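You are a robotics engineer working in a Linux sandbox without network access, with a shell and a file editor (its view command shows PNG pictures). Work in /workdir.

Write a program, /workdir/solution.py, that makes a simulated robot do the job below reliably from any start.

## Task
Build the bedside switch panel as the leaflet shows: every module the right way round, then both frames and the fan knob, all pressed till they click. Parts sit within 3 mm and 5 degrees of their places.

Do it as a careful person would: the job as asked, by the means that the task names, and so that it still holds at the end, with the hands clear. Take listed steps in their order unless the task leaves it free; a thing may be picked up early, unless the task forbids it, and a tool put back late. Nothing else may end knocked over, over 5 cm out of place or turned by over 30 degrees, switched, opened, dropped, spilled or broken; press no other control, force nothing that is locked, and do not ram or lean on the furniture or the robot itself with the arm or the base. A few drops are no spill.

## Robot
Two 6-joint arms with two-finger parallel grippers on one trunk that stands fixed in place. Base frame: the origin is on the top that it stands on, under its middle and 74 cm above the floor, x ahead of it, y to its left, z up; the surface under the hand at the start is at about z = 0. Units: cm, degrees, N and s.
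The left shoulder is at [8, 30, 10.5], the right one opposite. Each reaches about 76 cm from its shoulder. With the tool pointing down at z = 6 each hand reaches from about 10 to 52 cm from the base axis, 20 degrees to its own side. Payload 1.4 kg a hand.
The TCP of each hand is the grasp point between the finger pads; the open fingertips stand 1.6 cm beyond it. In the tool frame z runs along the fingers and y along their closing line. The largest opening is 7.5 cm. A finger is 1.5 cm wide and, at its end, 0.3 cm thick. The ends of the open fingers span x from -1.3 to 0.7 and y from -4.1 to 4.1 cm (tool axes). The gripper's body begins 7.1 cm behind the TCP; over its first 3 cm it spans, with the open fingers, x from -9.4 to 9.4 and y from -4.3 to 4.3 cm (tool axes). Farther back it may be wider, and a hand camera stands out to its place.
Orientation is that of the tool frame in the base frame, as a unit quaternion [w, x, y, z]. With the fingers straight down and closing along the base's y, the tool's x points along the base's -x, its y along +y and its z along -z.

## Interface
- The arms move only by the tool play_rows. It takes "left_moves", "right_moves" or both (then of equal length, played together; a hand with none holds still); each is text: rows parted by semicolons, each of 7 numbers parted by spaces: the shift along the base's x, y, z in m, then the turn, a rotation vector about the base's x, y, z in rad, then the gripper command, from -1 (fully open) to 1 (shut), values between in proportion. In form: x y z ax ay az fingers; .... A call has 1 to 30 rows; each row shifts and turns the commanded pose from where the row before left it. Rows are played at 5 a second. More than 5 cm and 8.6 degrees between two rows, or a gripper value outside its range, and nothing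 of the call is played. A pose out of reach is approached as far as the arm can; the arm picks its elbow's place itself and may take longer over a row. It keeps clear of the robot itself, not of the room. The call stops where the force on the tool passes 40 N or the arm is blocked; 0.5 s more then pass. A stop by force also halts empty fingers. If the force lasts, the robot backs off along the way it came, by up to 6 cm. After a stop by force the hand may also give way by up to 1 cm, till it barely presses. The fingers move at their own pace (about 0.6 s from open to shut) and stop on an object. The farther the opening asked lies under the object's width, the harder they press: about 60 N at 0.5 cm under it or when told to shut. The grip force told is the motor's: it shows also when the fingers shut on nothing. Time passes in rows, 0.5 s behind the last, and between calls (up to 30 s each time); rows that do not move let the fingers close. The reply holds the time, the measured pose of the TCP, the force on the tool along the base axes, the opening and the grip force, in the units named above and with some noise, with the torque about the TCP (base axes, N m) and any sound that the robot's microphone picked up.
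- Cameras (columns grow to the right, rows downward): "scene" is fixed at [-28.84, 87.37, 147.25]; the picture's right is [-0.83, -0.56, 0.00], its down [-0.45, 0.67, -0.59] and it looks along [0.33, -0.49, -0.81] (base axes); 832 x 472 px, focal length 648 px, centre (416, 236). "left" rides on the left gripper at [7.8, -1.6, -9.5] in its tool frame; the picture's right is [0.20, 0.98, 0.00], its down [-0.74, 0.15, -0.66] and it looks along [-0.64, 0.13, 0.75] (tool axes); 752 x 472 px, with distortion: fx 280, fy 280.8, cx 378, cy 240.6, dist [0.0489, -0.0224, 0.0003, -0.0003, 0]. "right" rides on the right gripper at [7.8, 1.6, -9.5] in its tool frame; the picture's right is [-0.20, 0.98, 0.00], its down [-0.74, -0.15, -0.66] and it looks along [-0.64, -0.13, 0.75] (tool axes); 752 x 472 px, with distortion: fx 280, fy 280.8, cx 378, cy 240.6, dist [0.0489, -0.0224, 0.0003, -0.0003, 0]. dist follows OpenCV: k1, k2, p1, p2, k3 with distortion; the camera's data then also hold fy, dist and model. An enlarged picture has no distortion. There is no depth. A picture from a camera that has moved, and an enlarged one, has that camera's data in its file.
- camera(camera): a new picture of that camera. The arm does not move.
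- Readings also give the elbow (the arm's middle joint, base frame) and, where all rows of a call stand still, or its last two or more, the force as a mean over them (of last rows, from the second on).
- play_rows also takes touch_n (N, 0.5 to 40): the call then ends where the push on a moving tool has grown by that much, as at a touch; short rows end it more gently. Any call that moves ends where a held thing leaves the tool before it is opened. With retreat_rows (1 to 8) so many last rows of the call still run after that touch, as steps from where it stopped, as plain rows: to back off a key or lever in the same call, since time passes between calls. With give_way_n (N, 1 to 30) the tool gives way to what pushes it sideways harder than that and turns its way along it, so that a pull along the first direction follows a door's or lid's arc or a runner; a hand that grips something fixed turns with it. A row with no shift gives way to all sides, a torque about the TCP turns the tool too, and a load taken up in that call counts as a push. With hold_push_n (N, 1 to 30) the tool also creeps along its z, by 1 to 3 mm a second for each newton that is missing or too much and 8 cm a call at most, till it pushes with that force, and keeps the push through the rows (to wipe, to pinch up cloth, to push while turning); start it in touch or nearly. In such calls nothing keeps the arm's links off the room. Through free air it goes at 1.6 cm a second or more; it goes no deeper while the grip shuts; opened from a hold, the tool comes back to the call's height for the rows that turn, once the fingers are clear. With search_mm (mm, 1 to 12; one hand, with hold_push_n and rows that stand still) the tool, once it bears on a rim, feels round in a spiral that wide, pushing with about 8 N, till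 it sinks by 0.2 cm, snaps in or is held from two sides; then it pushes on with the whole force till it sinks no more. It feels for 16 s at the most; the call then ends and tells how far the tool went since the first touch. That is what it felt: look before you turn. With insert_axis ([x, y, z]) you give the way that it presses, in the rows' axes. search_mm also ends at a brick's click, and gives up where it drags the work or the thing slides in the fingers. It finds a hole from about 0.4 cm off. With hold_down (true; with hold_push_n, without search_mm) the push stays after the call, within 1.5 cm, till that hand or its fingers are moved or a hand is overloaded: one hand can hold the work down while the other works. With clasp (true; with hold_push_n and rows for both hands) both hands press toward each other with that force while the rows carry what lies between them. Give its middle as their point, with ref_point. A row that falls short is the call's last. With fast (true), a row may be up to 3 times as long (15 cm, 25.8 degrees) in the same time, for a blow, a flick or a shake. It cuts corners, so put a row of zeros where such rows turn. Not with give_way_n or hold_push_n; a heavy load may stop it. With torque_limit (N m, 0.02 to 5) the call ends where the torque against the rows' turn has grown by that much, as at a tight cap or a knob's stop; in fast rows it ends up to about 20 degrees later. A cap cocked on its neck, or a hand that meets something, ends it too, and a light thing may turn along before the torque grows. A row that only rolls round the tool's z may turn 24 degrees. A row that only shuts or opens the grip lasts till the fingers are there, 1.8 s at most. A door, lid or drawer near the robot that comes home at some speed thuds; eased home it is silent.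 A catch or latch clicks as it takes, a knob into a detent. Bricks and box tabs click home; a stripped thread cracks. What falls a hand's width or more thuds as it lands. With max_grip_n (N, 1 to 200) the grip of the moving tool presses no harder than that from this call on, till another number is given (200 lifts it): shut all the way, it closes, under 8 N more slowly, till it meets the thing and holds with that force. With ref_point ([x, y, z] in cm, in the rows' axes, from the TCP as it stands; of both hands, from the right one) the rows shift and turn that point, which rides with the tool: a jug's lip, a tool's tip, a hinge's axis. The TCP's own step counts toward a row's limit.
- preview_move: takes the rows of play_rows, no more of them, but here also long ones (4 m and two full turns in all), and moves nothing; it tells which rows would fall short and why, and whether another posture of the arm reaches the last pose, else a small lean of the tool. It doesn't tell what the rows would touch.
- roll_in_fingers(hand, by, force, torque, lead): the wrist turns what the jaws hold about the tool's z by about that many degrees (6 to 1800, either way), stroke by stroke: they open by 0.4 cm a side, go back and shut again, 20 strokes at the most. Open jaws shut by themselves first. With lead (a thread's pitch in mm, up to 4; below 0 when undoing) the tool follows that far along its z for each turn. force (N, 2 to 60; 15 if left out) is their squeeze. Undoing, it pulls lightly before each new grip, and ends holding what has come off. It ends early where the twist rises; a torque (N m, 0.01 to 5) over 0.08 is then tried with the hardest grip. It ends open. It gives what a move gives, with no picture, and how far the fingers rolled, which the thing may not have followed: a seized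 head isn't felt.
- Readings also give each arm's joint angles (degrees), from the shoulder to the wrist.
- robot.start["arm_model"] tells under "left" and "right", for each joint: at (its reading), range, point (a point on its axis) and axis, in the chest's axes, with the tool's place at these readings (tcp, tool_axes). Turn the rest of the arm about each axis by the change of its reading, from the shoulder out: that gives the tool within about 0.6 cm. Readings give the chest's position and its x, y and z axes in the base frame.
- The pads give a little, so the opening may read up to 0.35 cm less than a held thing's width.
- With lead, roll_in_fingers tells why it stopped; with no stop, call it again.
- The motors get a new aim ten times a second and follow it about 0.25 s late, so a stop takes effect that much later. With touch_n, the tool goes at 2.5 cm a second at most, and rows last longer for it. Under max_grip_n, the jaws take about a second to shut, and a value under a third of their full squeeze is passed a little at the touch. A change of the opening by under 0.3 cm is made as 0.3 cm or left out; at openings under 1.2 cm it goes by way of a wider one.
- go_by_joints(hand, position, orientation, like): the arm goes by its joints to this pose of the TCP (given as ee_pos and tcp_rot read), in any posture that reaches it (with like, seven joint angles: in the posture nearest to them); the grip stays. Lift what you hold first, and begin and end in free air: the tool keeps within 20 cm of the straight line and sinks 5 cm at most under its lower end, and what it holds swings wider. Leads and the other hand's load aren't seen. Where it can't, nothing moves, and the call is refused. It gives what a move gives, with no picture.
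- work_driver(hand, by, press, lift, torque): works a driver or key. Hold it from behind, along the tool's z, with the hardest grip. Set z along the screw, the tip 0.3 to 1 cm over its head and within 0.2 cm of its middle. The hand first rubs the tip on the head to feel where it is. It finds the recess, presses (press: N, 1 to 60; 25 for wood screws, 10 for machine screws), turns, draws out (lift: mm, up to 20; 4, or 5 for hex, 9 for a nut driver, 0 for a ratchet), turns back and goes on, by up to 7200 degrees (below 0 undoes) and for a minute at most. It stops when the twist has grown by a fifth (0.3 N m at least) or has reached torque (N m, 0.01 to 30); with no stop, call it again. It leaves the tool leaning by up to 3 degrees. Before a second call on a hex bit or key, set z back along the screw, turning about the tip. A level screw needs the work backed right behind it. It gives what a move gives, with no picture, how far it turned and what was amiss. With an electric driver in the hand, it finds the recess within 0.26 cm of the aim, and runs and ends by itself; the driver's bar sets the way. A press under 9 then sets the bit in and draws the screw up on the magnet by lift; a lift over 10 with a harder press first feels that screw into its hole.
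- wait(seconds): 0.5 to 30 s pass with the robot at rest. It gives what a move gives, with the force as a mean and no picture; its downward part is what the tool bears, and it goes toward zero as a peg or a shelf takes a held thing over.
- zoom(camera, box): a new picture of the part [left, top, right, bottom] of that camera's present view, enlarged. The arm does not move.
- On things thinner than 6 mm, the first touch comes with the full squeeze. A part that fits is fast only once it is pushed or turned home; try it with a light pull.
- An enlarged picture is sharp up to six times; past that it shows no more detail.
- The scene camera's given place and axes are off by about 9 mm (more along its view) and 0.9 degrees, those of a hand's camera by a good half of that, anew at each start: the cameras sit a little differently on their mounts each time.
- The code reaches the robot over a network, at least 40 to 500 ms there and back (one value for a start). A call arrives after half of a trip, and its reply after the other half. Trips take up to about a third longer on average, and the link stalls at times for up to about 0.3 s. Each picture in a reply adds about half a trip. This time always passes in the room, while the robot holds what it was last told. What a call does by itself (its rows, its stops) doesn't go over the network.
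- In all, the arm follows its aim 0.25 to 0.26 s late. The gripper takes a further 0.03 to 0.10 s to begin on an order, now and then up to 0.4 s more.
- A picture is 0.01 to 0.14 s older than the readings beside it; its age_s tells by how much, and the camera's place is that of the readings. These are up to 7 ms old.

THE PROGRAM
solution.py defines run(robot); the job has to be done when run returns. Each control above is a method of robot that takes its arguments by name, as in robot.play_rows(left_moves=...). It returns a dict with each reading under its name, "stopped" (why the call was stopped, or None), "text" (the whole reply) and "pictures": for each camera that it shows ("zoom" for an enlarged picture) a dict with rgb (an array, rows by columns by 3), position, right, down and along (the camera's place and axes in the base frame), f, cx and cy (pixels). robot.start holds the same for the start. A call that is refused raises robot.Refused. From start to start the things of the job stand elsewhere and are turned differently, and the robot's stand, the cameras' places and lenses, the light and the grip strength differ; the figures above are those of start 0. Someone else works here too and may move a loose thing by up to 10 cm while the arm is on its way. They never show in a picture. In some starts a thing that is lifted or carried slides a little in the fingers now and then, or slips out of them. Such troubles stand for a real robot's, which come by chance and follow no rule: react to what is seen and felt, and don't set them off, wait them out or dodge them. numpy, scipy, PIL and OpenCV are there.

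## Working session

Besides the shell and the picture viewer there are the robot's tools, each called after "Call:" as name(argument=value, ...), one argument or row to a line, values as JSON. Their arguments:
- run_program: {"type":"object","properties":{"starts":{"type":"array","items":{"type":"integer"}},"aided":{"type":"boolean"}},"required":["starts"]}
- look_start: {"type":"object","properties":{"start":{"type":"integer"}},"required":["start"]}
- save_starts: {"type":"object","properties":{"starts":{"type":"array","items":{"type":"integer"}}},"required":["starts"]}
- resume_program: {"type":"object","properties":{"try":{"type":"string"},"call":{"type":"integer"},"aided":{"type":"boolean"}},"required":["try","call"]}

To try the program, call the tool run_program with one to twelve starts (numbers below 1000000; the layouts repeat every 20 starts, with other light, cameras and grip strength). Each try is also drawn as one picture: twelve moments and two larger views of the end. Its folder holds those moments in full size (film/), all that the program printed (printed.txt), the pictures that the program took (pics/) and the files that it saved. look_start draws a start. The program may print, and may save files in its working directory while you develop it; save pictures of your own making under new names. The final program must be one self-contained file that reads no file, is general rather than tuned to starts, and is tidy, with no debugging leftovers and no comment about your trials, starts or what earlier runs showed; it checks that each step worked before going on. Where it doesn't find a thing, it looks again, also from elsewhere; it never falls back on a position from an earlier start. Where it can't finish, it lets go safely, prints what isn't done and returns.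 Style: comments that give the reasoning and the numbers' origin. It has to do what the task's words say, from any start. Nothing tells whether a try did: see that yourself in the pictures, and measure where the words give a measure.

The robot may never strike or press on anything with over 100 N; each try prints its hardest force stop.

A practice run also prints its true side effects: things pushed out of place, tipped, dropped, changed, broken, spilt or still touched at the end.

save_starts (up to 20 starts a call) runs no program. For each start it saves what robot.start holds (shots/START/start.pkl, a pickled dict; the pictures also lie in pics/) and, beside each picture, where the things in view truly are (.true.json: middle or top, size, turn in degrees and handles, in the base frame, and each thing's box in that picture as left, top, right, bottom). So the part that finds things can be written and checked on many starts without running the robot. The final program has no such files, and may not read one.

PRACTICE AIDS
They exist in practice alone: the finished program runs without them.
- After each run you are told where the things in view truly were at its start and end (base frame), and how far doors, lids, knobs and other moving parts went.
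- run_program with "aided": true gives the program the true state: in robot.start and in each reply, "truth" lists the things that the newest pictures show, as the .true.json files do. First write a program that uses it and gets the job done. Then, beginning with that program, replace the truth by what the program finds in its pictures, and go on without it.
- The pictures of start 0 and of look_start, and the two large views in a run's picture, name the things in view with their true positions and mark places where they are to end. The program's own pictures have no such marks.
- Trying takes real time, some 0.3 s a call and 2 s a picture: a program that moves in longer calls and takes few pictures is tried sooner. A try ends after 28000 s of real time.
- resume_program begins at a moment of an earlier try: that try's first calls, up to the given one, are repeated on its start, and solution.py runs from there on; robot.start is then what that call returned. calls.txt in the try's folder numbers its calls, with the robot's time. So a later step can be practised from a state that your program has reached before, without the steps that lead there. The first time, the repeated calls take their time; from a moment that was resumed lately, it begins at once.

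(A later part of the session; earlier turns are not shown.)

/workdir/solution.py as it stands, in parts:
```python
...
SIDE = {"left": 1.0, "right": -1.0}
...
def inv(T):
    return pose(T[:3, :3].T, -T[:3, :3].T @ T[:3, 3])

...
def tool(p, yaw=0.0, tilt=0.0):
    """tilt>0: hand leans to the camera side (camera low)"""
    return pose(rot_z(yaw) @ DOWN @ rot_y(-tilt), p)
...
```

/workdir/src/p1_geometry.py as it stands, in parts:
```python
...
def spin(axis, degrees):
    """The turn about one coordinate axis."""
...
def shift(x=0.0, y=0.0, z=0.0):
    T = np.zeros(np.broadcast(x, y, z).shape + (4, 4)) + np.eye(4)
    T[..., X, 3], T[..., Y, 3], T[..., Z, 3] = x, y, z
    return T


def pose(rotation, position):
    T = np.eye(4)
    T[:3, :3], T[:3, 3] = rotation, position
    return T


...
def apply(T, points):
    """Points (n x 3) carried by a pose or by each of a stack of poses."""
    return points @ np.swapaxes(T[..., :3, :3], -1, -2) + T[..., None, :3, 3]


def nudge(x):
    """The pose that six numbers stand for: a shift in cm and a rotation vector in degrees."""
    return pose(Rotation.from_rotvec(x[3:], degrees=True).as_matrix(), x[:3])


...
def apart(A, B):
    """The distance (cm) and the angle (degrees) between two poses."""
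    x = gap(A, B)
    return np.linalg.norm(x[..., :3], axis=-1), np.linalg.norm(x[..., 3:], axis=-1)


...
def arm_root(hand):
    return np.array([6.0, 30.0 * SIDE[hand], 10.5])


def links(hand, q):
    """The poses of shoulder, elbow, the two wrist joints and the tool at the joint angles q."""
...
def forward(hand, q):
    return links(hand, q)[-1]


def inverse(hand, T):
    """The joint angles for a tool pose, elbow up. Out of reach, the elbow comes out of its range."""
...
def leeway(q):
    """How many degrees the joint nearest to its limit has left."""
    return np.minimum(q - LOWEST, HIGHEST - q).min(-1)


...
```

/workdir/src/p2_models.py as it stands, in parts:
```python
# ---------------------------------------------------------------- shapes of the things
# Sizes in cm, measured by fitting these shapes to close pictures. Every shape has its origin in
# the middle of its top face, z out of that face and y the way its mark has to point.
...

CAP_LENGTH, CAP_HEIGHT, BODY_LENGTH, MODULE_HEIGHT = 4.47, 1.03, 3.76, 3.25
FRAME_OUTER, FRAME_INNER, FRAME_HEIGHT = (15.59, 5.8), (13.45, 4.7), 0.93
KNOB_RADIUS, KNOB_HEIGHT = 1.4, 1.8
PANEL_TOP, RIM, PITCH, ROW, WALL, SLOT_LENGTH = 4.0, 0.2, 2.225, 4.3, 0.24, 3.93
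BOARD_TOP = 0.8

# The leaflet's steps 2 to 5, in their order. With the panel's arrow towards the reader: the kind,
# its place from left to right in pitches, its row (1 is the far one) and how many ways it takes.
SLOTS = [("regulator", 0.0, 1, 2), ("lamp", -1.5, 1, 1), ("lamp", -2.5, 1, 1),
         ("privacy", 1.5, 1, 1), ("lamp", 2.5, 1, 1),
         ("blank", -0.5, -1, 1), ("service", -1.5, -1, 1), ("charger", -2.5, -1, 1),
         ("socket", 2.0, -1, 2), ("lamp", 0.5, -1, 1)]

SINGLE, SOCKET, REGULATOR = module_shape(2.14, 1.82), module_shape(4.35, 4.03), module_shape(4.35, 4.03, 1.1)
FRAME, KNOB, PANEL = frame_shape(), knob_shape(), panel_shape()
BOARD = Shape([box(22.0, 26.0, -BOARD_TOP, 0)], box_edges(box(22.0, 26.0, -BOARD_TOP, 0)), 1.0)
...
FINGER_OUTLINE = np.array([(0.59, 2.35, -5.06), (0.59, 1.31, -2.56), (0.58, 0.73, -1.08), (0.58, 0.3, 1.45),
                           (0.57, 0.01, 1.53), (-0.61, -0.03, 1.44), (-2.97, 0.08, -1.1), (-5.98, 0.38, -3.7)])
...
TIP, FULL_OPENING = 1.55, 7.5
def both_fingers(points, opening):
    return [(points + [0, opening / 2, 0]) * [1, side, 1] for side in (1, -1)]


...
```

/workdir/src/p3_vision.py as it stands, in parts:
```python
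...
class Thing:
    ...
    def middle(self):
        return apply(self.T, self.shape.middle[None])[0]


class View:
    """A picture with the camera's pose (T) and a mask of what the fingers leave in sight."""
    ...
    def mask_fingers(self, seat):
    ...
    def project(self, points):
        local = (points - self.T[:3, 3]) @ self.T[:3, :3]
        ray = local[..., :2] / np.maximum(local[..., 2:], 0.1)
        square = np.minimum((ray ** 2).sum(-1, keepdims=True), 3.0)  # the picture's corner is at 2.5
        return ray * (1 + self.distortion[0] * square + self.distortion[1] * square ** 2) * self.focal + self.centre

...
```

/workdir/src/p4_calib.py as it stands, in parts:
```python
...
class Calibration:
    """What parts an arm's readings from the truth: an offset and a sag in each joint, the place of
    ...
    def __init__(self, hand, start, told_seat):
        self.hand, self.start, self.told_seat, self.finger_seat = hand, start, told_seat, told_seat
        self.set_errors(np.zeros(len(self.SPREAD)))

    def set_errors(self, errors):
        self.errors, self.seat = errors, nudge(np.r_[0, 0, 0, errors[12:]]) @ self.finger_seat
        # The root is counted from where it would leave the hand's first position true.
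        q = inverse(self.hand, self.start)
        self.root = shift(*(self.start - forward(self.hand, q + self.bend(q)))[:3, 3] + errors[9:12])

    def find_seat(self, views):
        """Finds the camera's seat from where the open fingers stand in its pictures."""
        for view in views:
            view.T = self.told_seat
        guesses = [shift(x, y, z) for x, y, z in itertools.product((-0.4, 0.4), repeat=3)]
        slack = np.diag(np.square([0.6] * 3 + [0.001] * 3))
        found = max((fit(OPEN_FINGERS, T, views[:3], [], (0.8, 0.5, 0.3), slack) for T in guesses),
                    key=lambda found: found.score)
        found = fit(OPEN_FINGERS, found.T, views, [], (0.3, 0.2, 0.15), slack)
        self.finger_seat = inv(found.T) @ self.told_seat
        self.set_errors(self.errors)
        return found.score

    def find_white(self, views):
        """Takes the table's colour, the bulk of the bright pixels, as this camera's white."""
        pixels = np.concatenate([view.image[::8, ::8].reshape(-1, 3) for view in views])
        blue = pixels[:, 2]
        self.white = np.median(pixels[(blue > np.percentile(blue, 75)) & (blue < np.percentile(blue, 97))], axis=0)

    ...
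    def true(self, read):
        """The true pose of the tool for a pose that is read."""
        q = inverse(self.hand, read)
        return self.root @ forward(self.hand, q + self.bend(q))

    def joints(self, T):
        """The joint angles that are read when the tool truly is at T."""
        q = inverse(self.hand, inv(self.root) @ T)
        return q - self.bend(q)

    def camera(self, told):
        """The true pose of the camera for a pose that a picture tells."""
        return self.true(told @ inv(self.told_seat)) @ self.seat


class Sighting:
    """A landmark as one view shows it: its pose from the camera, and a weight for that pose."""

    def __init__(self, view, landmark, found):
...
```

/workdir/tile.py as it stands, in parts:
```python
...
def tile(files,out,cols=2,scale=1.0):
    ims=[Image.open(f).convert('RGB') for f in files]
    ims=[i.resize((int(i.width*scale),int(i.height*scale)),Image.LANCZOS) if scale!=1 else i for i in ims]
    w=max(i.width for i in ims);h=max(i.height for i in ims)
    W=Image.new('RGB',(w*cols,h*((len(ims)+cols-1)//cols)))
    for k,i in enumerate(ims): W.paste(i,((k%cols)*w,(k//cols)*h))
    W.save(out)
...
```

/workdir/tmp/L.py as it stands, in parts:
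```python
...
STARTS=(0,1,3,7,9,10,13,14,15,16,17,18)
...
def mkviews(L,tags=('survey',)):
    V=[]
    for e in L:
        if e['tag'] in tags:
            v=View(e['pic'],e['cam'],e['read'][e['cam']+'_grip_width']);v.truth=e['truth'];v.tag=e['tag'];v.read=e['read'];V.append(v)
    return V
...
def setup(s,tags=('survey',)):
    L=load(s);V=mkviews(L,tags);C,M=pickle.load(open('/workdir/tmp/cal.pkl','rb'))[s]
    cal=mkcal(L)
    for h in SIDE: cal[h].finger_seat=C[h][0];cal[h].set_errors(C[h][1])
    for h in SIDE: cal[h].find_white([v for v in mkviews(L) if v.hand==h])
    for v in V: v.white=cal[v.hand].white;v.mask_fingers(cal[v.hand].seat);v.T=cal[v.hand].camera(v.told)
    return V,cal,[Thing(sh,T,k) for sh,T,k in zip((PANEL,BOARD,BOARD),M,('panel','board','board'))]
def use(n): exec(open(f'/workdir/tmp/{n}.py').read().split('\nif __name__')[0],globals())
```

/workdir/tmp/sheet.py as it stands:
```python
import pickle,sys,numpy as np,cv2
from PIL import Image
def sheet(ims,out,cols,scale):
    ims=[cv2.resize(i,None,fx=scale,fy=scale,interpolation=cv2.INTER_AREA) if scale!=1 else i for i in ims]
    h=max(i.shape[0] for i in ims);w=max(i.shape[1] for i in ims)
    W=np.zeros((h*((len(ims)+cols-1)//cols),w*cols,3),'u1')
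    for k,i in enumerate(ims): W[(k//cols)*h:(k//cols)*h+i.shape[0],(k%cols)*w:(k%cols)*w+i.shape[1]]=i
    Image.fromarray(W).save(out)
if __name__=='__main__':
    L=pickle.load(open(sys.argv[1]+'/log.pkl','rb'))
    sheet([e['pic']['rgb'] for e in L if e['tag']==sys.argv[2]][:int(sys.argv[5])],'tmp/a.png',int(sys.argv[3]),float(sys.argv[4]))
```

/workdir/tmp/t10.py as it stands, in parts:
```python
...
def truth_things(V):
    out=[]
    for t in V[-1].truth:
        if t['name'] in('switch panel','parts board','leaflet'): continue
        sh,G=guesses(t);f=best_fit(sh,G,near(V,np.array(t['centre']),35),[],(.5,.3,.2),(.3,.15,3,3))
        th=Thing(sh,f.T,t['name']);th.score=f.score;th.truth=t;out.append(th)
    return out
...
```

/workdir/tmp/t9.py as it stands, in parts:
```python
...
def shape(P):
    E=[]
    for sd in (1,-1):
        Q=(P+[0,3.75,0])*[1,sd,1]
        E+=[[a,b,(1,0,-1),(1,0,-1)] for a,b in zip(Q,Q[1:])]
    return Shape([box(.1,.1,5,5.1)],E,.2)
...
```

View /workdir/tmp/scenes6.png

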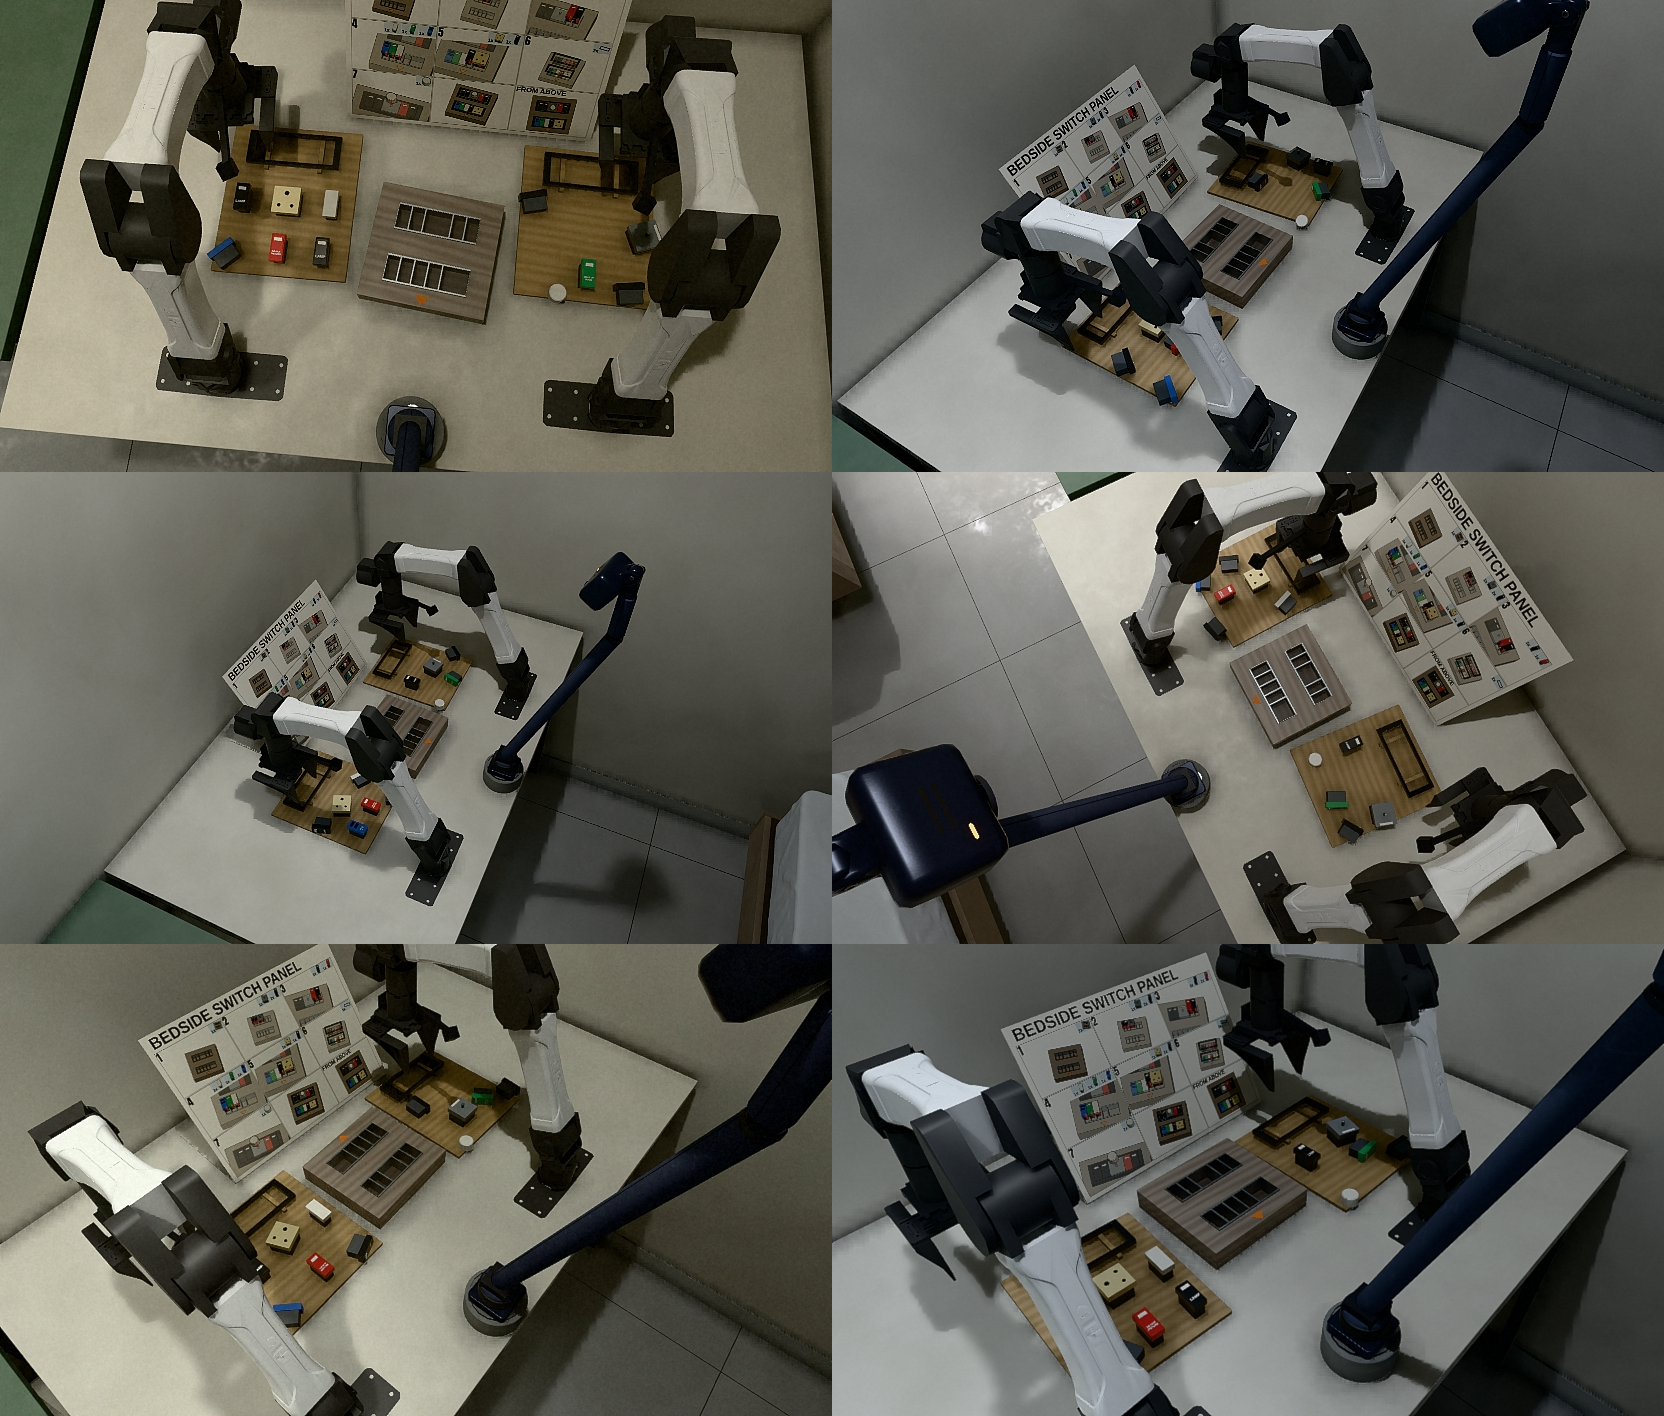

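```bash
cd /workdir; export OMP_NUM_THREADS=1; sed -i 's/module_shape(2.14, 1.82), module_shape(4.35, 4.03), module_shape(4.35, 4.03, 1.1)/module_shape(2.13, 1.82), module_shape(4.34, 4.03), module_shape(4.34, 4.03, 1.1)/; s/= 4.47, 1.03, 3.76, 3.25/= 4.47, 1.04, 3.75, 3.24/; s/(15.59, 5.8), (13.45, 4.7), 0.93/(15.6, 5.8), (13.47, 4.71), 0.93/' src/p2_models.py
cat > src/p6_motion.py <<'E'


# ---------------------------------------------------------------- keeping clear of things

def hand_points(opening):
    """Points on the hand in the tool's axes: those near the fingertips, and the rest.

    The outline is measured in pictures that one hand took of the other.
    """
    def slices(depths, count):
        outer = np.interp(depths, FINGER_OUTLINE[:4, Z], FINGER_OUTLINE[:4, Y])
        rear = np.interp(depths, (-5.3, -4.3, -2.6, TIP), (-9.5, -6.5, -4.6, -0.6))
        points = [(x, y, z) for z, thick, back in zip(depths, outer, rear)
                  for x in np.linspace(back, 0.6, count) for y in (0, thick)]
        return np.concatenate(both_fingers(np.array(points), opening))

    across = np.linspace(-4.3, 4.3, 7)
    rail = [(x, y, -6.3) for x in np.linspace(-9.6, 0.7, 6) for y in across] + [(-9.6, y, -8.8) for y in across]
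    motor = [(x, 0, z) for x in (-7.2, -1.6) for z in (-11, -13.5, -16)]
    camera = [(x, y, z) for x, z in ((8.9, -9.3), (10.2, -10.9), (8.2, -12.6)) for y in (-2.9, -1.6, -0.3)]
    return slices([TIP, 0.9, 0.2, -0.5, -1.2, -1.9], 3), np.r_[slices([-3.0, -4.3, -5.3], 5), rail, motor], np.array(camera)


class Ground:
    """How high everything on the table stands, as maps that are grown by three margins."""

    CELL, CORNER, SIZE = 0.2, np.array([-15.0, -66.0]), (450, 660)
    # Beside and above things: for the fingertips, which go by a close look; for the rest of the hand;
    # and for the wrist and forearm, which are taken as points on their axes.
    MARGINS = ((0.2, 0.1), (0.6, 0.5), (4.6, 4.6))

    def __init__(self, things):
        x, y = np.indices(self.SIZE) * self.CELL + self.CORNER[:, None, None]
        heights = np.zeros(self.SIZE, np.float32)
        # The robot's own mast and arm bases, as the scene camera shows them.
        heights[(abs(x - 6) < 4) & (abs(abs(y) - 30) < 10.5)] = 1
        heights[np.hypot(x - 6, abs(y) - 30) < 6] = 13
        heights[np.hypot(x, y) < 5.5] = 7
        heights[np.hypot(x, y) < 3.5] = 60
        boards = [thing.middle for thing in things if thing.shape is BOARD]
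        # The leaflet stands behind the boards and leans away at 54 degrees; a wall runs along their right.
        foot = min((middle[X] for middle in boards), default=24.0) + 14.5
        heights = np.maximum(heights, 1.4 * (x - foot), dtype=np.float32)
        heights[y < min((middle[Y] for middle in boards), default=-15.0) - 36] = 60
        for thing in things:
            for corners in apply(thing.T, thing.shape.corners).reshape(-1, 8, 3):
                cover = np.zeros(self.SIZE, np.uint8)
                cv2.fillConvexPoly(cover, cv2.convexHull(np.stack(self.cells(corners)[::-1], 1)), 1)
                heights[cover > 0] = np.maximum(heights[cover > 0], corners[:, Z].max())
        self.heights = heights
        self.maps = [cv2.dilate(heights, cv2.getStructuringElement(cv2.MORPH_ELLIPSE, (2 * round(beside / self.CELL) + 1,) * 2))
                     + above for beside, above in self.MARGINS]

    def cells(self, points):
        return tuple(np.clip((points[..., k] - self.CORNER[k]) / self.CELL + 0.5, 0, self.SIZE[k] - 1).astype(np.int32)
                     for k in (X, Y))

    def room(self, points, margin):
        """How far the lowest of the points stays over the map, for each set of points."""
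        return (points[..., Z] - self.maps[margin][self.cells(points)]).min(-1)

    def room_for_hand(self, hand, T, opening):
        tips, body, camera = hand_points(opening)
        body = np.r_[body, camera * [1, SIDE[hand], 1]]
        _, elbow, pitch, roll, _ = (link[..., :3, 3] for link in links(hand, inverse(hand, T)))
        arm = np.stack([elbow, (elbow + pitch) / 2, pitch, (pitch + roll) / 2, roll], -2)
        T = T.astype(np.float32)
        return np.min([self.room(apply(T, tips.astype(np.float32)), 0), self.room(apply(T, body.astype(np.float32)), 1),
                       self.room(arm, 2)], axis=0)


# ---------------------------------------------------------------- moving an arm

class Link:
    """The robot, and its latest readings."""

    def __init__(self, robot):
        self.robot, self.reading = robot, robot.start

    def play(self, moves, **options):
        """Plays lists of rows, one for each hand named, in as many calls as they take."""
        length = max(len(rows) for rows in moves.values())
        for first in range(0, length, 30):
            texts = {}
            for hand, rows in moves.items():
                rows = rows + [[0.0] * 6 + rows[-1][-1:]] * (length - len(rows))
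                texts[hand + "_moves"] = "; ".join(" ".join(f"{v:.5f}" for v in row) for row in rows[first:first + 30])
            self.reading = self.robot.play_rows(**texts, **options)
            if self.reading["stopped"]:
                break
        return self.reading


class Arm:
    """One arm, moved in true poses of its tool."""

    def __init__(self, link, hand):
        self.link, self.hand = link, hand
        self.grip = -1.0
        told = View(link.reading["pictures"][hand], hand, FULL_OPENING).told
        self.calibration = Calibration(hand, self.read, inv(self.read) @ told)

    def reading(self, name):
        return self.link.reading[f"{self.hand}_{name}"]

    @property
    def read(self):
        w, *xyz = self.reading("tcp_rot")
        return pose(Rotation.from_quat([*xyz, w]).as_matrix(), self.reading("ee_pos"))

    @property
    def T(self):
        return self.calibration.true(self.read)

    @property
    def opening(self):
        return self.reading("grip_width")

    def set_opening(self, opening):
        """From the next rows on; 0 shuts the fingers with their whole force."""
        self.grip = 1 - 2 * min(opening, FULL_OPENING) / FULL_OPENING

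    def rows(self, stops, step=4.5):
        """Rows that lead by the joints from where the arm is through the stops (joint angles).

        They count from the reading, so whatever the arm trails its aim by stays as it is.
        """
        stops = np.array([inverse(self.hand, self.read), *stops])
        fine = np.concatenate([np.linspace(a, b, int(4 * abs(b - a).max()) + 2) for a, b in zip(stops, stops[1:])])
        distance, angle = apart(forward(self.hand, fine[:-1]), forward(self.hand, fine[1:]))
        progress = np.r_[0, np.cumsum(np.maximum(distance / step, angle / 8.0))]  # under 8.6 degrees a row
        marks = np.linspace(0, progress[-1], int(progress[-1]) + 2)
        poses = forward(self.hand, np.stack([np.interp(marks, progress, joint) for joint in fine.T], -1))
        turns = Rotation.from_matrix(poses[1:, :3, :3] @ np.swapaxes(poses[:-1, :3, :3], 1, 2)).as_rotvec()
        return [[*(way / 100), *turn, self.grip] for way, turn in zip(np.diff(poses[:, :3, 3], axis=0), turns)]

    def still(self, count):
        return [[0.0] * 6 + [self.grip]] * count

    def play(self, rows, **options):
        return self.link.play({self.hand: rows}, **options)

    def line(self, *goals, step=2.5):
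        """Rows for straight lines through true poses."""
        stops = []
        for A, B in zip((self.T, *goals), goals):
            way = gap(A, B)
            stops += [A @ nudge(way * part) for part in np.linspace(0, 1, int(np.linalg.norm(way[:3])) + 2)[1:]]
        return self.rows(np.clip(self.calibration.joints(np.array(stops)), LOWEST, HIGHEST), step)

    def route(self, goal, ground, load=None, start=None):
        """Stops that lead to a true pose clear of the ground, the shoulder lifting the hand over things.

        `load` holds points of what is carried, in the tool's axes.
        """
        ends = self.calibration.joints(np.array([self.T if start is None else start, goal]))
        opening = FULL_OPENING * (1 - self.grip) / 2 if load is None else self.opening
        best = -np.inf, None
        for lifts in sorted(itertools.product((0, 3, 6, 10, 15, 22), repeat=2), key=sum):
            lifted = ends - np.outer(lifts, np.eye(6)[1])
            T = self.calibration.true(forward(self.hand, np.linspace(*lifted, 30)))
            room = ground.room_for_hand(self.hand, T, opening).min()
            if load is not None:
                room = min(room, ground.room(apply(T, load), 1).min())
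            best = max(best, (room, [ends[0], *lifted, ends[1]]), key=lambda option: option[0])
            if room > 0.5:  # the arm cuts corners by about that much
                break
        return best[1]

    def travel(self, goal, ground, load=None, start=None):
        """Goes to a true pose, first straight to `start` if that is given. Tells whether it got there."""
        stopped = self.play(self.rows(self.route(goal, ground, load, start)))["stopped"]
        return not stopped and apart(self.T, goal)[0] < 1.5

    def settle(self, goal, within):
        """Soft joints leave the tool a little short; this adds what is missing till it is `within` cm."""
        for _ in range(4):
            distance, angle = apart(self.T, goal)
            if distance < within and angle < 6 * within:
                break
            self.play(self.line(goal))

    def look(self, points=None):
        """A picture from the hand's camera; with points, enlarged as far as keeps them in it."""
        if points is None:
            picture = self.link.robot.camera(camera=self.hand)["pictures"][self.hand]
        else:
            wide = View(self.link.robot.start["pictures"][self.hand], self.hand, self.opening)
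            wide.T = self.T @ self.calibration.seat
            pixels, full = wide.project(points), np.array(wide.rgb.shape[1::-1])
            low, high = np.clip([pixels.min(0), pixels.max(0)], 0, full)
            size = full * np.clip(((high - low) / full).max(), 0.3, 1.0)
            corner = np.clip((low + high - size) / 2, 0, full - size)
            box = [int(v) for v in (*corner, *(corner + size))]
            picture = self.link.robot.zoom(camera=self.hand, box=box)["pictures"]["zoom"]
        view = View(picture, self.hand, self.opening)
        if self.calibration.white is not None:
            self.calibration.prepare(view)
        return view
E
python3 - <<'E'
s=open('/workdir/src/p4_calib.py').read()
s=s.replace('''        self.set_errors(np.zeros(len(self.SPREAD)))
''','''        self.white = None
        self.set_errors(np.zeros(len(self.SPREAD)))
''')
s=s.replace('''        return self.true(told @ inv(self.told_seat)) @ self.seat
''','''        return self.true(told @ inv(self.told_seat)) @ self.seat

    def prepare(self, view):
        view.mask_fingers(self.seat)
        view.T, view.white = self.camera(view.told), self.white
''')
s=s.replace('''    for view in views:
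        view.T = calibrations[view.hand].camera(view.told)
    # Views''','''    for hand, calibration in calibrations.items():
        mine = [view for view in views if view.hand == hand]
        calibration.find_seat(mine)
        calibration.find_white(mine)
        for view in mine:
            calibration.prepare(view)
    # Views''')
open('/workdir/src/p4_calib.py','w').write(s)
E
cat > src/p7_plan.py <<'E'


# ---------------------------------------------------------------- choosing grasps
# Half of the modules lie on their sides, and neither hand reaches every slot or turns every way. So
# a part may have to be put down and taken anew on its way; the planner finds the cheapest such chain.

PLAY = 1.1  # how much wider than a part the fingers open round it
HOVER = 4.3  # from here a module's foot clears its neighbours' caps by a centimetre


class Grasps:
    """Ways to hold a shape: poses of the tool in its axes, with their widths and costs.

    `last` marks those with which the part can be put in: by its ends, as the row has no room beside it.
    """

    def __init__(self, shape, turns):
        poses, self.width, self.cost, self.last = [], [], [], []
        for axes, centre, width, cost, last in turns:
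            for lean, flip in itertools.product(np.arange(-180, 180, 5.0), (0, 180)):
                # The pads end just short of a cap's lower edge; from the side they go deeper.
                past = 0.4 + 0.2 * np.sin(np.radians(lean)) ** 2 if abs(lean) <= 130 else 0.15
                poses.append(shift(*centre) @ axes @ spin(Y, 180 - lean) @ spin(Z, flip) @ shift(z=past - TIP))
                self.width.append(width)
                self.cost.append(cost)
                self.last.append(last and abs(lean) <= 45)
        self.poses, self.width, self.cost, self.last = map(np.array, (poses, self.width, self.cost, self.last))


def grasps_of(shape, all_ways):
    width, length, _ = np.ptp(shape.corners, axis=0)
    cap = (0, 0, -0.5)
    if shape is KNOB:
        return Grasps(shape, [(spin(Z, yaw), (0, 0, -0.7), 2 * KNOB_RADIUS, 0, True) for yaw in range(0, 180, 15)])
    if shape is FRAME:
        return Grasps(shape, [(np.eye(4), (0, 0, -0.4), length, 0, True)])
    turns = [(np.eye(4), cap, length, 0, True)]
    if all_ways or shape is not SINGLE:
        turns.append((spin(Z, 90), cap, width, 0.3, False))
    if all_ways and shape is not REGULATOR:
        turns.append((spin(X, 90), (0, 0, -MODULE_HEIGHT / 2), MODULE_HEIGHT, 0.5, False))
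    return Grasps(shape, turns)


def lay(shape, turn):
    """The pose in which a shape, turned so, lies on the plane z = 0 with its middle over the origin."""
    return shift(*-apply(turn, shape.middle[None])[0, :2], -apply(turn, shape.corners)[:, Z].min()) @ turn


def grasp_costs(arm, ground, places, grasps, spare):
    """What it costs to hold a part at each place with each grasp; endless where the arm can't.

    `spare` is how many degrees every joint must have left.
    """
    costs = np.full((len(places), len(grasps.poses)), np.inf)
    sink = places[:, Z] @ grasps.poses[:, :, Z].T
    level = places[:, Z] @ grasps.poses[:, :, Y].T
    away = np.hypot(*(places[:, :2, 3] - arm_root(arm.hand)[:2]).T)[:, None]
    i, j = np.nonzero((sink < -0.5) & (abs(level) < 0.55) & (away > 15) & (away < 64))
    T = places[i] @ grasps.poses[j]
    left = leeway(arm.calibration.rough_joints(T))
    i, j, T, left = (part[left > spare] for part in (i, j, T, left))
    left = np.minimum(left, leeway(arm.calibration.rough_joints(shift(z=HOVER) @ T)) + 1)
    room = np.full(len(T), -1.0)
    for width in np.unique(grasps.width):
        index = np.flatnonzero((grasps.width[j] == width) & (left > spare))
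        for chunk in np.array_split(index, len(index) // 3000 + 1):
            room[chunk] = ground.room_for_hand(arm.hand, T[chunk], width + PLAY)
    lean = np.degrees(np.arccos(np.minimum(-sink[i, j], 1)))
    cost = grasps.cost[j] + (lean / 60) ** 2 + 0.5 * np.exp(-left / 4) + 0.4 * np.exp(-np.maximum(room, 0) / 0.3)
    costs[i, j] = np.where(room > 0, cost, np.inf)
    return costs


def free_spots(ground, shape):
    """Spots on the table and the boards where a shape has level room all round, some 5 cm apart."""
    reach = np.linalg.norm((shape.corners - shape.middle)[:, :2], axis=1).max() + 0.7
    disc = cv2.getStructuringElement(cv2.MORPH_ELLIPSE, (2 * round(reach / Ground.CELL) + 1,) * 2)
    flat = (cv2.dilate(ground.heights, disc) == cv2.erode(ground.heights, disc)) & (ground.heights < BOARD_TOP + 0.05)
    openness = ndimage.distance_transform_edt(ground.heights < BOARD_TOP + 0.05) * flat
    x, y = np.indices(Ground.SIZE) * Ground.CELL + Ground.CORNER[:, None, None]
    openness[(x < 5) | (abs(y) > 42)] = 0  # stay well in from the table's edges
    spots = []
    while openness.max() > 0:
        best = np.unravel_index(openness.argmax(), Ground.SIZE)
        spots.append((x[best], y[best], ground.heights[best]))
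        openness[np.hypot(x - x[best], y - y[best]) < 4] = 0
    return np.array(spots).reshape(-1, 3)


class Step:
    """One pick and place: which arm, its grasp and that grasp's width, where to, and whether that is the goal."""

    def __init__(self, cost, arm, grasp, width, place, last):
        self.cost, self.arm, self.grasp, self.width, self.place, self.last = cost, arm, grasp, width, place, last


def plan(arms, ground, part, goals, all_ways=False):
    """The first step of the cheapest way to bring a part to one of the goals, or None."""
    grasps, goals = grasps_of(part.shape, all_ways), np.array(goals)

    def costs(places, spare):
        return np.concatenate([grasp_costs(arm, ground, places, grasps, spare) for arm in arms], axis=1)

    def step(total, place, last):
        best = total.argmin()
        arm, grasp = divmod(best, len(grasps.poses))
        return Step(total[best], arms[arm], grasps.poses[grasp], grasps.width[grasp], place[best], last)

    take = costs(part.T[None], 2.0)[0]
    # Leaning counts the more where the part is pressed in.
    put = costs(goals, 3.0) * 4 + np.tile(np.where(grasps.last, 0, np.inf), len(arms))
    best = step(take + put.min(0), goals[put.argmin(0)], True)
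    extra = 2.0  # the cost of putting a part down and taking it anew
    if best.cost > take.min() + put.min() + extra:
        rests = [np.eye(4)] + [spin(Y, side * LYING) for side in (1, -1) if part.shape is SINGLE]
        yaws = np.arange(0, 360, 90.0 if part.shape is KNOB else 30.0)
        spots = shift(*free_spots(ground, part.shape).T)
        places = (spots[:, None, None] @ spin(Z, yaws)[:, None] @ [lay(part.shape, rest) for rest in rests]).reshape(-1, 4, 4)
        hold = costs(places, 5.0)
        detour = sum(np.linalg.norm(places[:, :3, 3] - end[:3, 3], axis=1) for end in (part.T, goals[0])) / 100
        onward = put.min(0)
        for _ in range(3):
            via = hold + ((hold + onward).min(1) + detour + extra)[:, None]
            onward = via.min(0)
            best = min(best, step(take + onward, places[via.argmin(0)], False), key=lambda option: option.cost)
    return best if np.isfinite(best.cost) else None
E
python3 - <<'E'
s=open('/workdir/src/p4_calib.py').read()
s=s.replace('''    def camera(self, told):''','''    def rough_joints(self, T):
        """The same without the sag: good to half a degree, and quick for many poses."""
        return inverse(self.hand, inv(self.root) @ T) - self.errors[:6]

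    def camera(self, told):''')
open('/workdir/src/p4_calib.py','w').write(s)
s=open('/workdir/src/p2_models.py').read()
s=s.replace("BOARD_TOP = 0.8\n","BOARD_TOP = 0.8\nLYING = 86.0  # how far a module on its side is turned, its cap being wider than its body\n")
open('/workdir/src/p2_models.py','w').write(s)
E
cat > tmp/t11.py <<'E'
exec(open('/workdir/tmp/L.py').read());use('t10')
class FA:
    def __init__(s,h,c): s.hand,s.calibration=h,c
KIND={'lamp switch':'lamp','fan regulator':'regulator','privacy switch':'privacy','charger module':'charger','service switch':'service','blank module':'blank','socket module':'socket','cover frame':'frame','fan knob':'knob'}
if __name__=='__main__':
  for s in STARTS:
    V,cal,M=setup(s);P=truth_things(V);arms=[FA(h,cal[h]) for h in SIDE];t0=time.time()
    for p in P: p.kind=KIND[p.kind]
    jobs=[(k,shift(u*PITCH,v*ROW,1.2)) for k,u,v,w in SLOTS]+[('frame',shift(0,v*ROW,1.0)) for v in (1,-1)]+[('knob',shift(0,ROW,3.1))]
    todo=list(P);out=[];n=0
    for k,g in jobs:
        G=M[0].T@g;goals=[G@spin(Z,a) for a in {'blank':(0,180),'frame':(0,180),'knob':range(0,360,15)}.get(k,(0,))]
        c=[p for p in todo if p.kind==k]
        if not c: continue
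        p=min(c,key=lambda p:np.linalg.norm(p.middle-G[:3,3]));todo.remove(p);txt=k[:3]+':'
        for it in range(6):
            gr=Ground([o for o in M+P if o is not p]);st=plan(arms,gr,p,goals)
            if st is None: st=plan(arms,gr,p,goals,True);txt+='*'
            if st is None: txt+='FAIL';p.T=G;break
            ln=lambda T:np.degrees(np.arctan2(-T[2,0],-T[2,2]))
            txt+='%s(%d,%d)'%(st.arm.hand[0],round(ln(p.T@st.grasp)),round(ln(st.place@st.grasp)))+('' if st.last else '@%d,%d '%tuple(st.place[:2,3]));p.T=st.place;n+=1
            if st.last: break
        out.append(txt)
    print(s,n,'%.0fs'%(time.time()-t0),' | '.join(out))
E
python3 tmp/t11.py
```

```text
0 24 8s reg:r(14,15) | lam:l(1,0) | lam:r(47,49)@35,-19 r(-31,55)@16,-2 l(0,0) | pri:l(-3,-1)@25,24 l(46,-40)@19,23 l(5,5) | lam:r(-2,-1)@35,-22 r(46,-40)@35,-20 r(10,10) | bla:l(47,-40)@26,23 l(0,0) | ser:l(48,-40)@15,12 l(0,0) | cha:l(36,-40)@26,32 l(0,0) | soc:l(-1,0)@34,27 l(0,0) | lam:l(47,-40)@30,34 l(0,0) | fra:l(0,0) | fra:r(5,5) | kno:l(-5,-5)
1 22 6s reg:r(-1,0) | lam:l(51,-40)@13,13 r(5,5) | lam:r(2,1)@35,-16 r(46,-40)@15,-5 l(5,5) | pri:l(-3,-4)@23,19 l(-36,50)@14,9 r(0,0) | lam:r(-3,-4)@28,-16 l(46,-40)@29,-16 r(0,0) | bla:r(47,-40)@28,15 l(0,0) | ser:r(0,0) | cha:l(-28,60)@24,17 l(0,0) | soc:l(5,5) | lam:l(5,5) | fra:r(1,0) | fra:l(0,0) | kno:r(6,-5)
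3 23 7s reg:r(0,0) | lam:r(1,4)@36,-24 r(46,-40)@33,-28 r(0,0) | lam:l(5,4)@24,9 l(46,-40)@19,10 r(0,0) | pri:l(1,1)@24,12 l(46,-40)@19,10 r(0,0) | lam:r(-32,55)@25,-26 r(0,0) | bla:l(1,0) | ser:r(1,1)@25,-27 r(46,-40)@26,-26 r(0,0) | cha:l(-38,50)@19,10 r(0,0) | soc:l(0,0) | lam:l(0,0) | fra:r(-2,0) | fra:l(1,0) | kno:r(21,-5)
7 21 6s reg:r(4,5) | lam:l(-1,-1)@26,12 l(41,-45)@25,11 r(10,10) | lam:l(46,-40)@36,24 l(5,5) | pri:l(46,-40)@17,9 r(0,0) | lam:r(51,-35)@36,-29 r(0,0) | bla:l(5,5) | ser:r(-31,55)@28,-27 r(0,0) | cha:l(47,-40)@25,12 l(0,0) | soc:l(10,10) | lam:r(-2,0) | fra:l(0,0)@12,9 r(0,0) | fra:r(-2,0) | kno:r(-7,15)
9 19 5s reg:r(14,15) | lam:*FAIL | lam:l(15,15) | pri:l(0,0) | lam:r(-2,-1)@28,-11 r(46,-40)@15,-12 l(0,0) | bla:l(41,-45)@29,25 l(0,0) | ser:r(46,-40)@16,-12 l(0,0) | cha:l(48,-40)@25,34 l(0,0) | soc:l(0,0) | lam:l(-28,60)@35,38 l(0,0) | fra:r(1,0)@13,-9 l(0,0) | fra:l(0,0) | kno:l(4,0)
10 21 7s reg:r(0,0) | lam:r(41,-40)@36,-35 r(0,0) | lam:l(-36,50)@20,0 r(0,0) | pri:*l(0,0)@25,7 r(0,0) | lam:l(6,5) | bla:r(9,10) | ser:r(41,-45)@28,-33 r(0,0) | cha:l(-2,-1)@25,18 l(-36,50)@20,0 r(0,0) | soc:l(10,10) | lam:r(-32,55)@31,-34 r(5,5) | fra:l(0,0)@14,-5 r(0,0) | fra:r(-1,0) | kno:r(-2,0)
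13 13 2s reg:r(-1,0) | lam:r(41,-45)@24,-38 r(0,0) | lam:l(41,-45)@17,10 r(0,0) | pri:l(-1,-1)@14,13 l(46,-40)@8,11 r(0,0) | lam:*FAIL | bla:l(4,0) | ser:*FAIL | soc:l(-2,0) | lam:l(1,0) | fra:r(0,0) | fra:l(-1,0) | kno:*FAIL
14 19 4s reg:r(15,15) | lam:l(-1,-1)@23,19 l(46,-40)@20,13 l(0,0) | lam:r(0,1)@33,-14 l(46,-40)@21,0 l(0,0) | pri:l(-1,0) | lam:l(4,5) | bla:l(5,5) | ser:r(2,0) | cha:l(-38,50)@28,20 l(0,0) | soc:l(8,10) | lam:r(47,-40)@28,-26 r(5,5) | fra:l(1,0) | fra:r(5,5) | kno:l(0,0)
15 21 6s reg:r(0,0)@26,-39 r(0,0) | lam:r(42,-45)@9,-7 r(0,0) | lam:*FAIL | pri:*FAIL | lam:r(-2,-1)@27,-29 r(46,-40)@28,-28 r(0,0) | bla:r(48,-40)@23,6 r(0,0) | ser:r(-2,-1)@22,-32 r(46,-40)@27,-30 r(0,0) | cha:l(-1,0) | soc:l(12,10) | lam:r(2,1)@22,-38 r(46,-40)@24,-38 r(0,0) | fra:l(1,0)@25,12 r(0,0) | fra:r(0,0) | kno:l(30,30)
16 17 3s reg:r(16,15) | lam:l(0,0) | lam:l(0,0) | pri:l(-1,0) | lam:r(10,10) | bla:l(0,0) | ser:r(1,1)@27,-21 r(-36,50)@20,-14 l(0,0) | cha:l(-3,-1)@27,28 l(46,-40)@25,23 l(0,0) | soc:l(-1,0) | lam:r(4,5) | fra:l(0,0) | fra:r(5,5) | kno:l(3,0)
17 20 5s reg:r(0,0)@30,-24 r(5,5) | lam:r(-3,-1)@34,-20 r(46,-40)@34,-18 r(5,5) | lam:l(-1,0) | pri:l(47,-40)@11,6 r(0,0) | lam:r(-1,0) | bla:l(34,-30)@43,11 l(0,0) | ser:r(-37,50)@15,-5 l(0,0) | cha:l(46,-40)@25,28 l(0,0) | soc:l(0,0)@14,4 r(0,0) | fra:r(0,0) | fra:l(0,0) | kno:r(-4,-5)
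18 25 8s reg:r(10,10) | lam:l(0,0) | lam:r(1,1)@36,-15 r(46,-40)@16,-12 l(0,0) | pri:l(1,1)@28,20 l(46,-40)@20,10 r(10,10) | lam:r(-31,55)@35,-18 r(5,5) | bla:l(48,49)@8,14 r(51,-35)@9,10 l(0,0) | ser:r(5,5) | cha:l(-2,-1)@26,23 l(46,-40)@19,22 l(0,0) | soc:l(1,0) | lam:l(-3,-1)@32,24 l(46,-40)@32,22 l(0,0) | fra:r(1,0)@14,-5 l(0,0) | fra:l(0,0) | kno:l(-4,-5)
```

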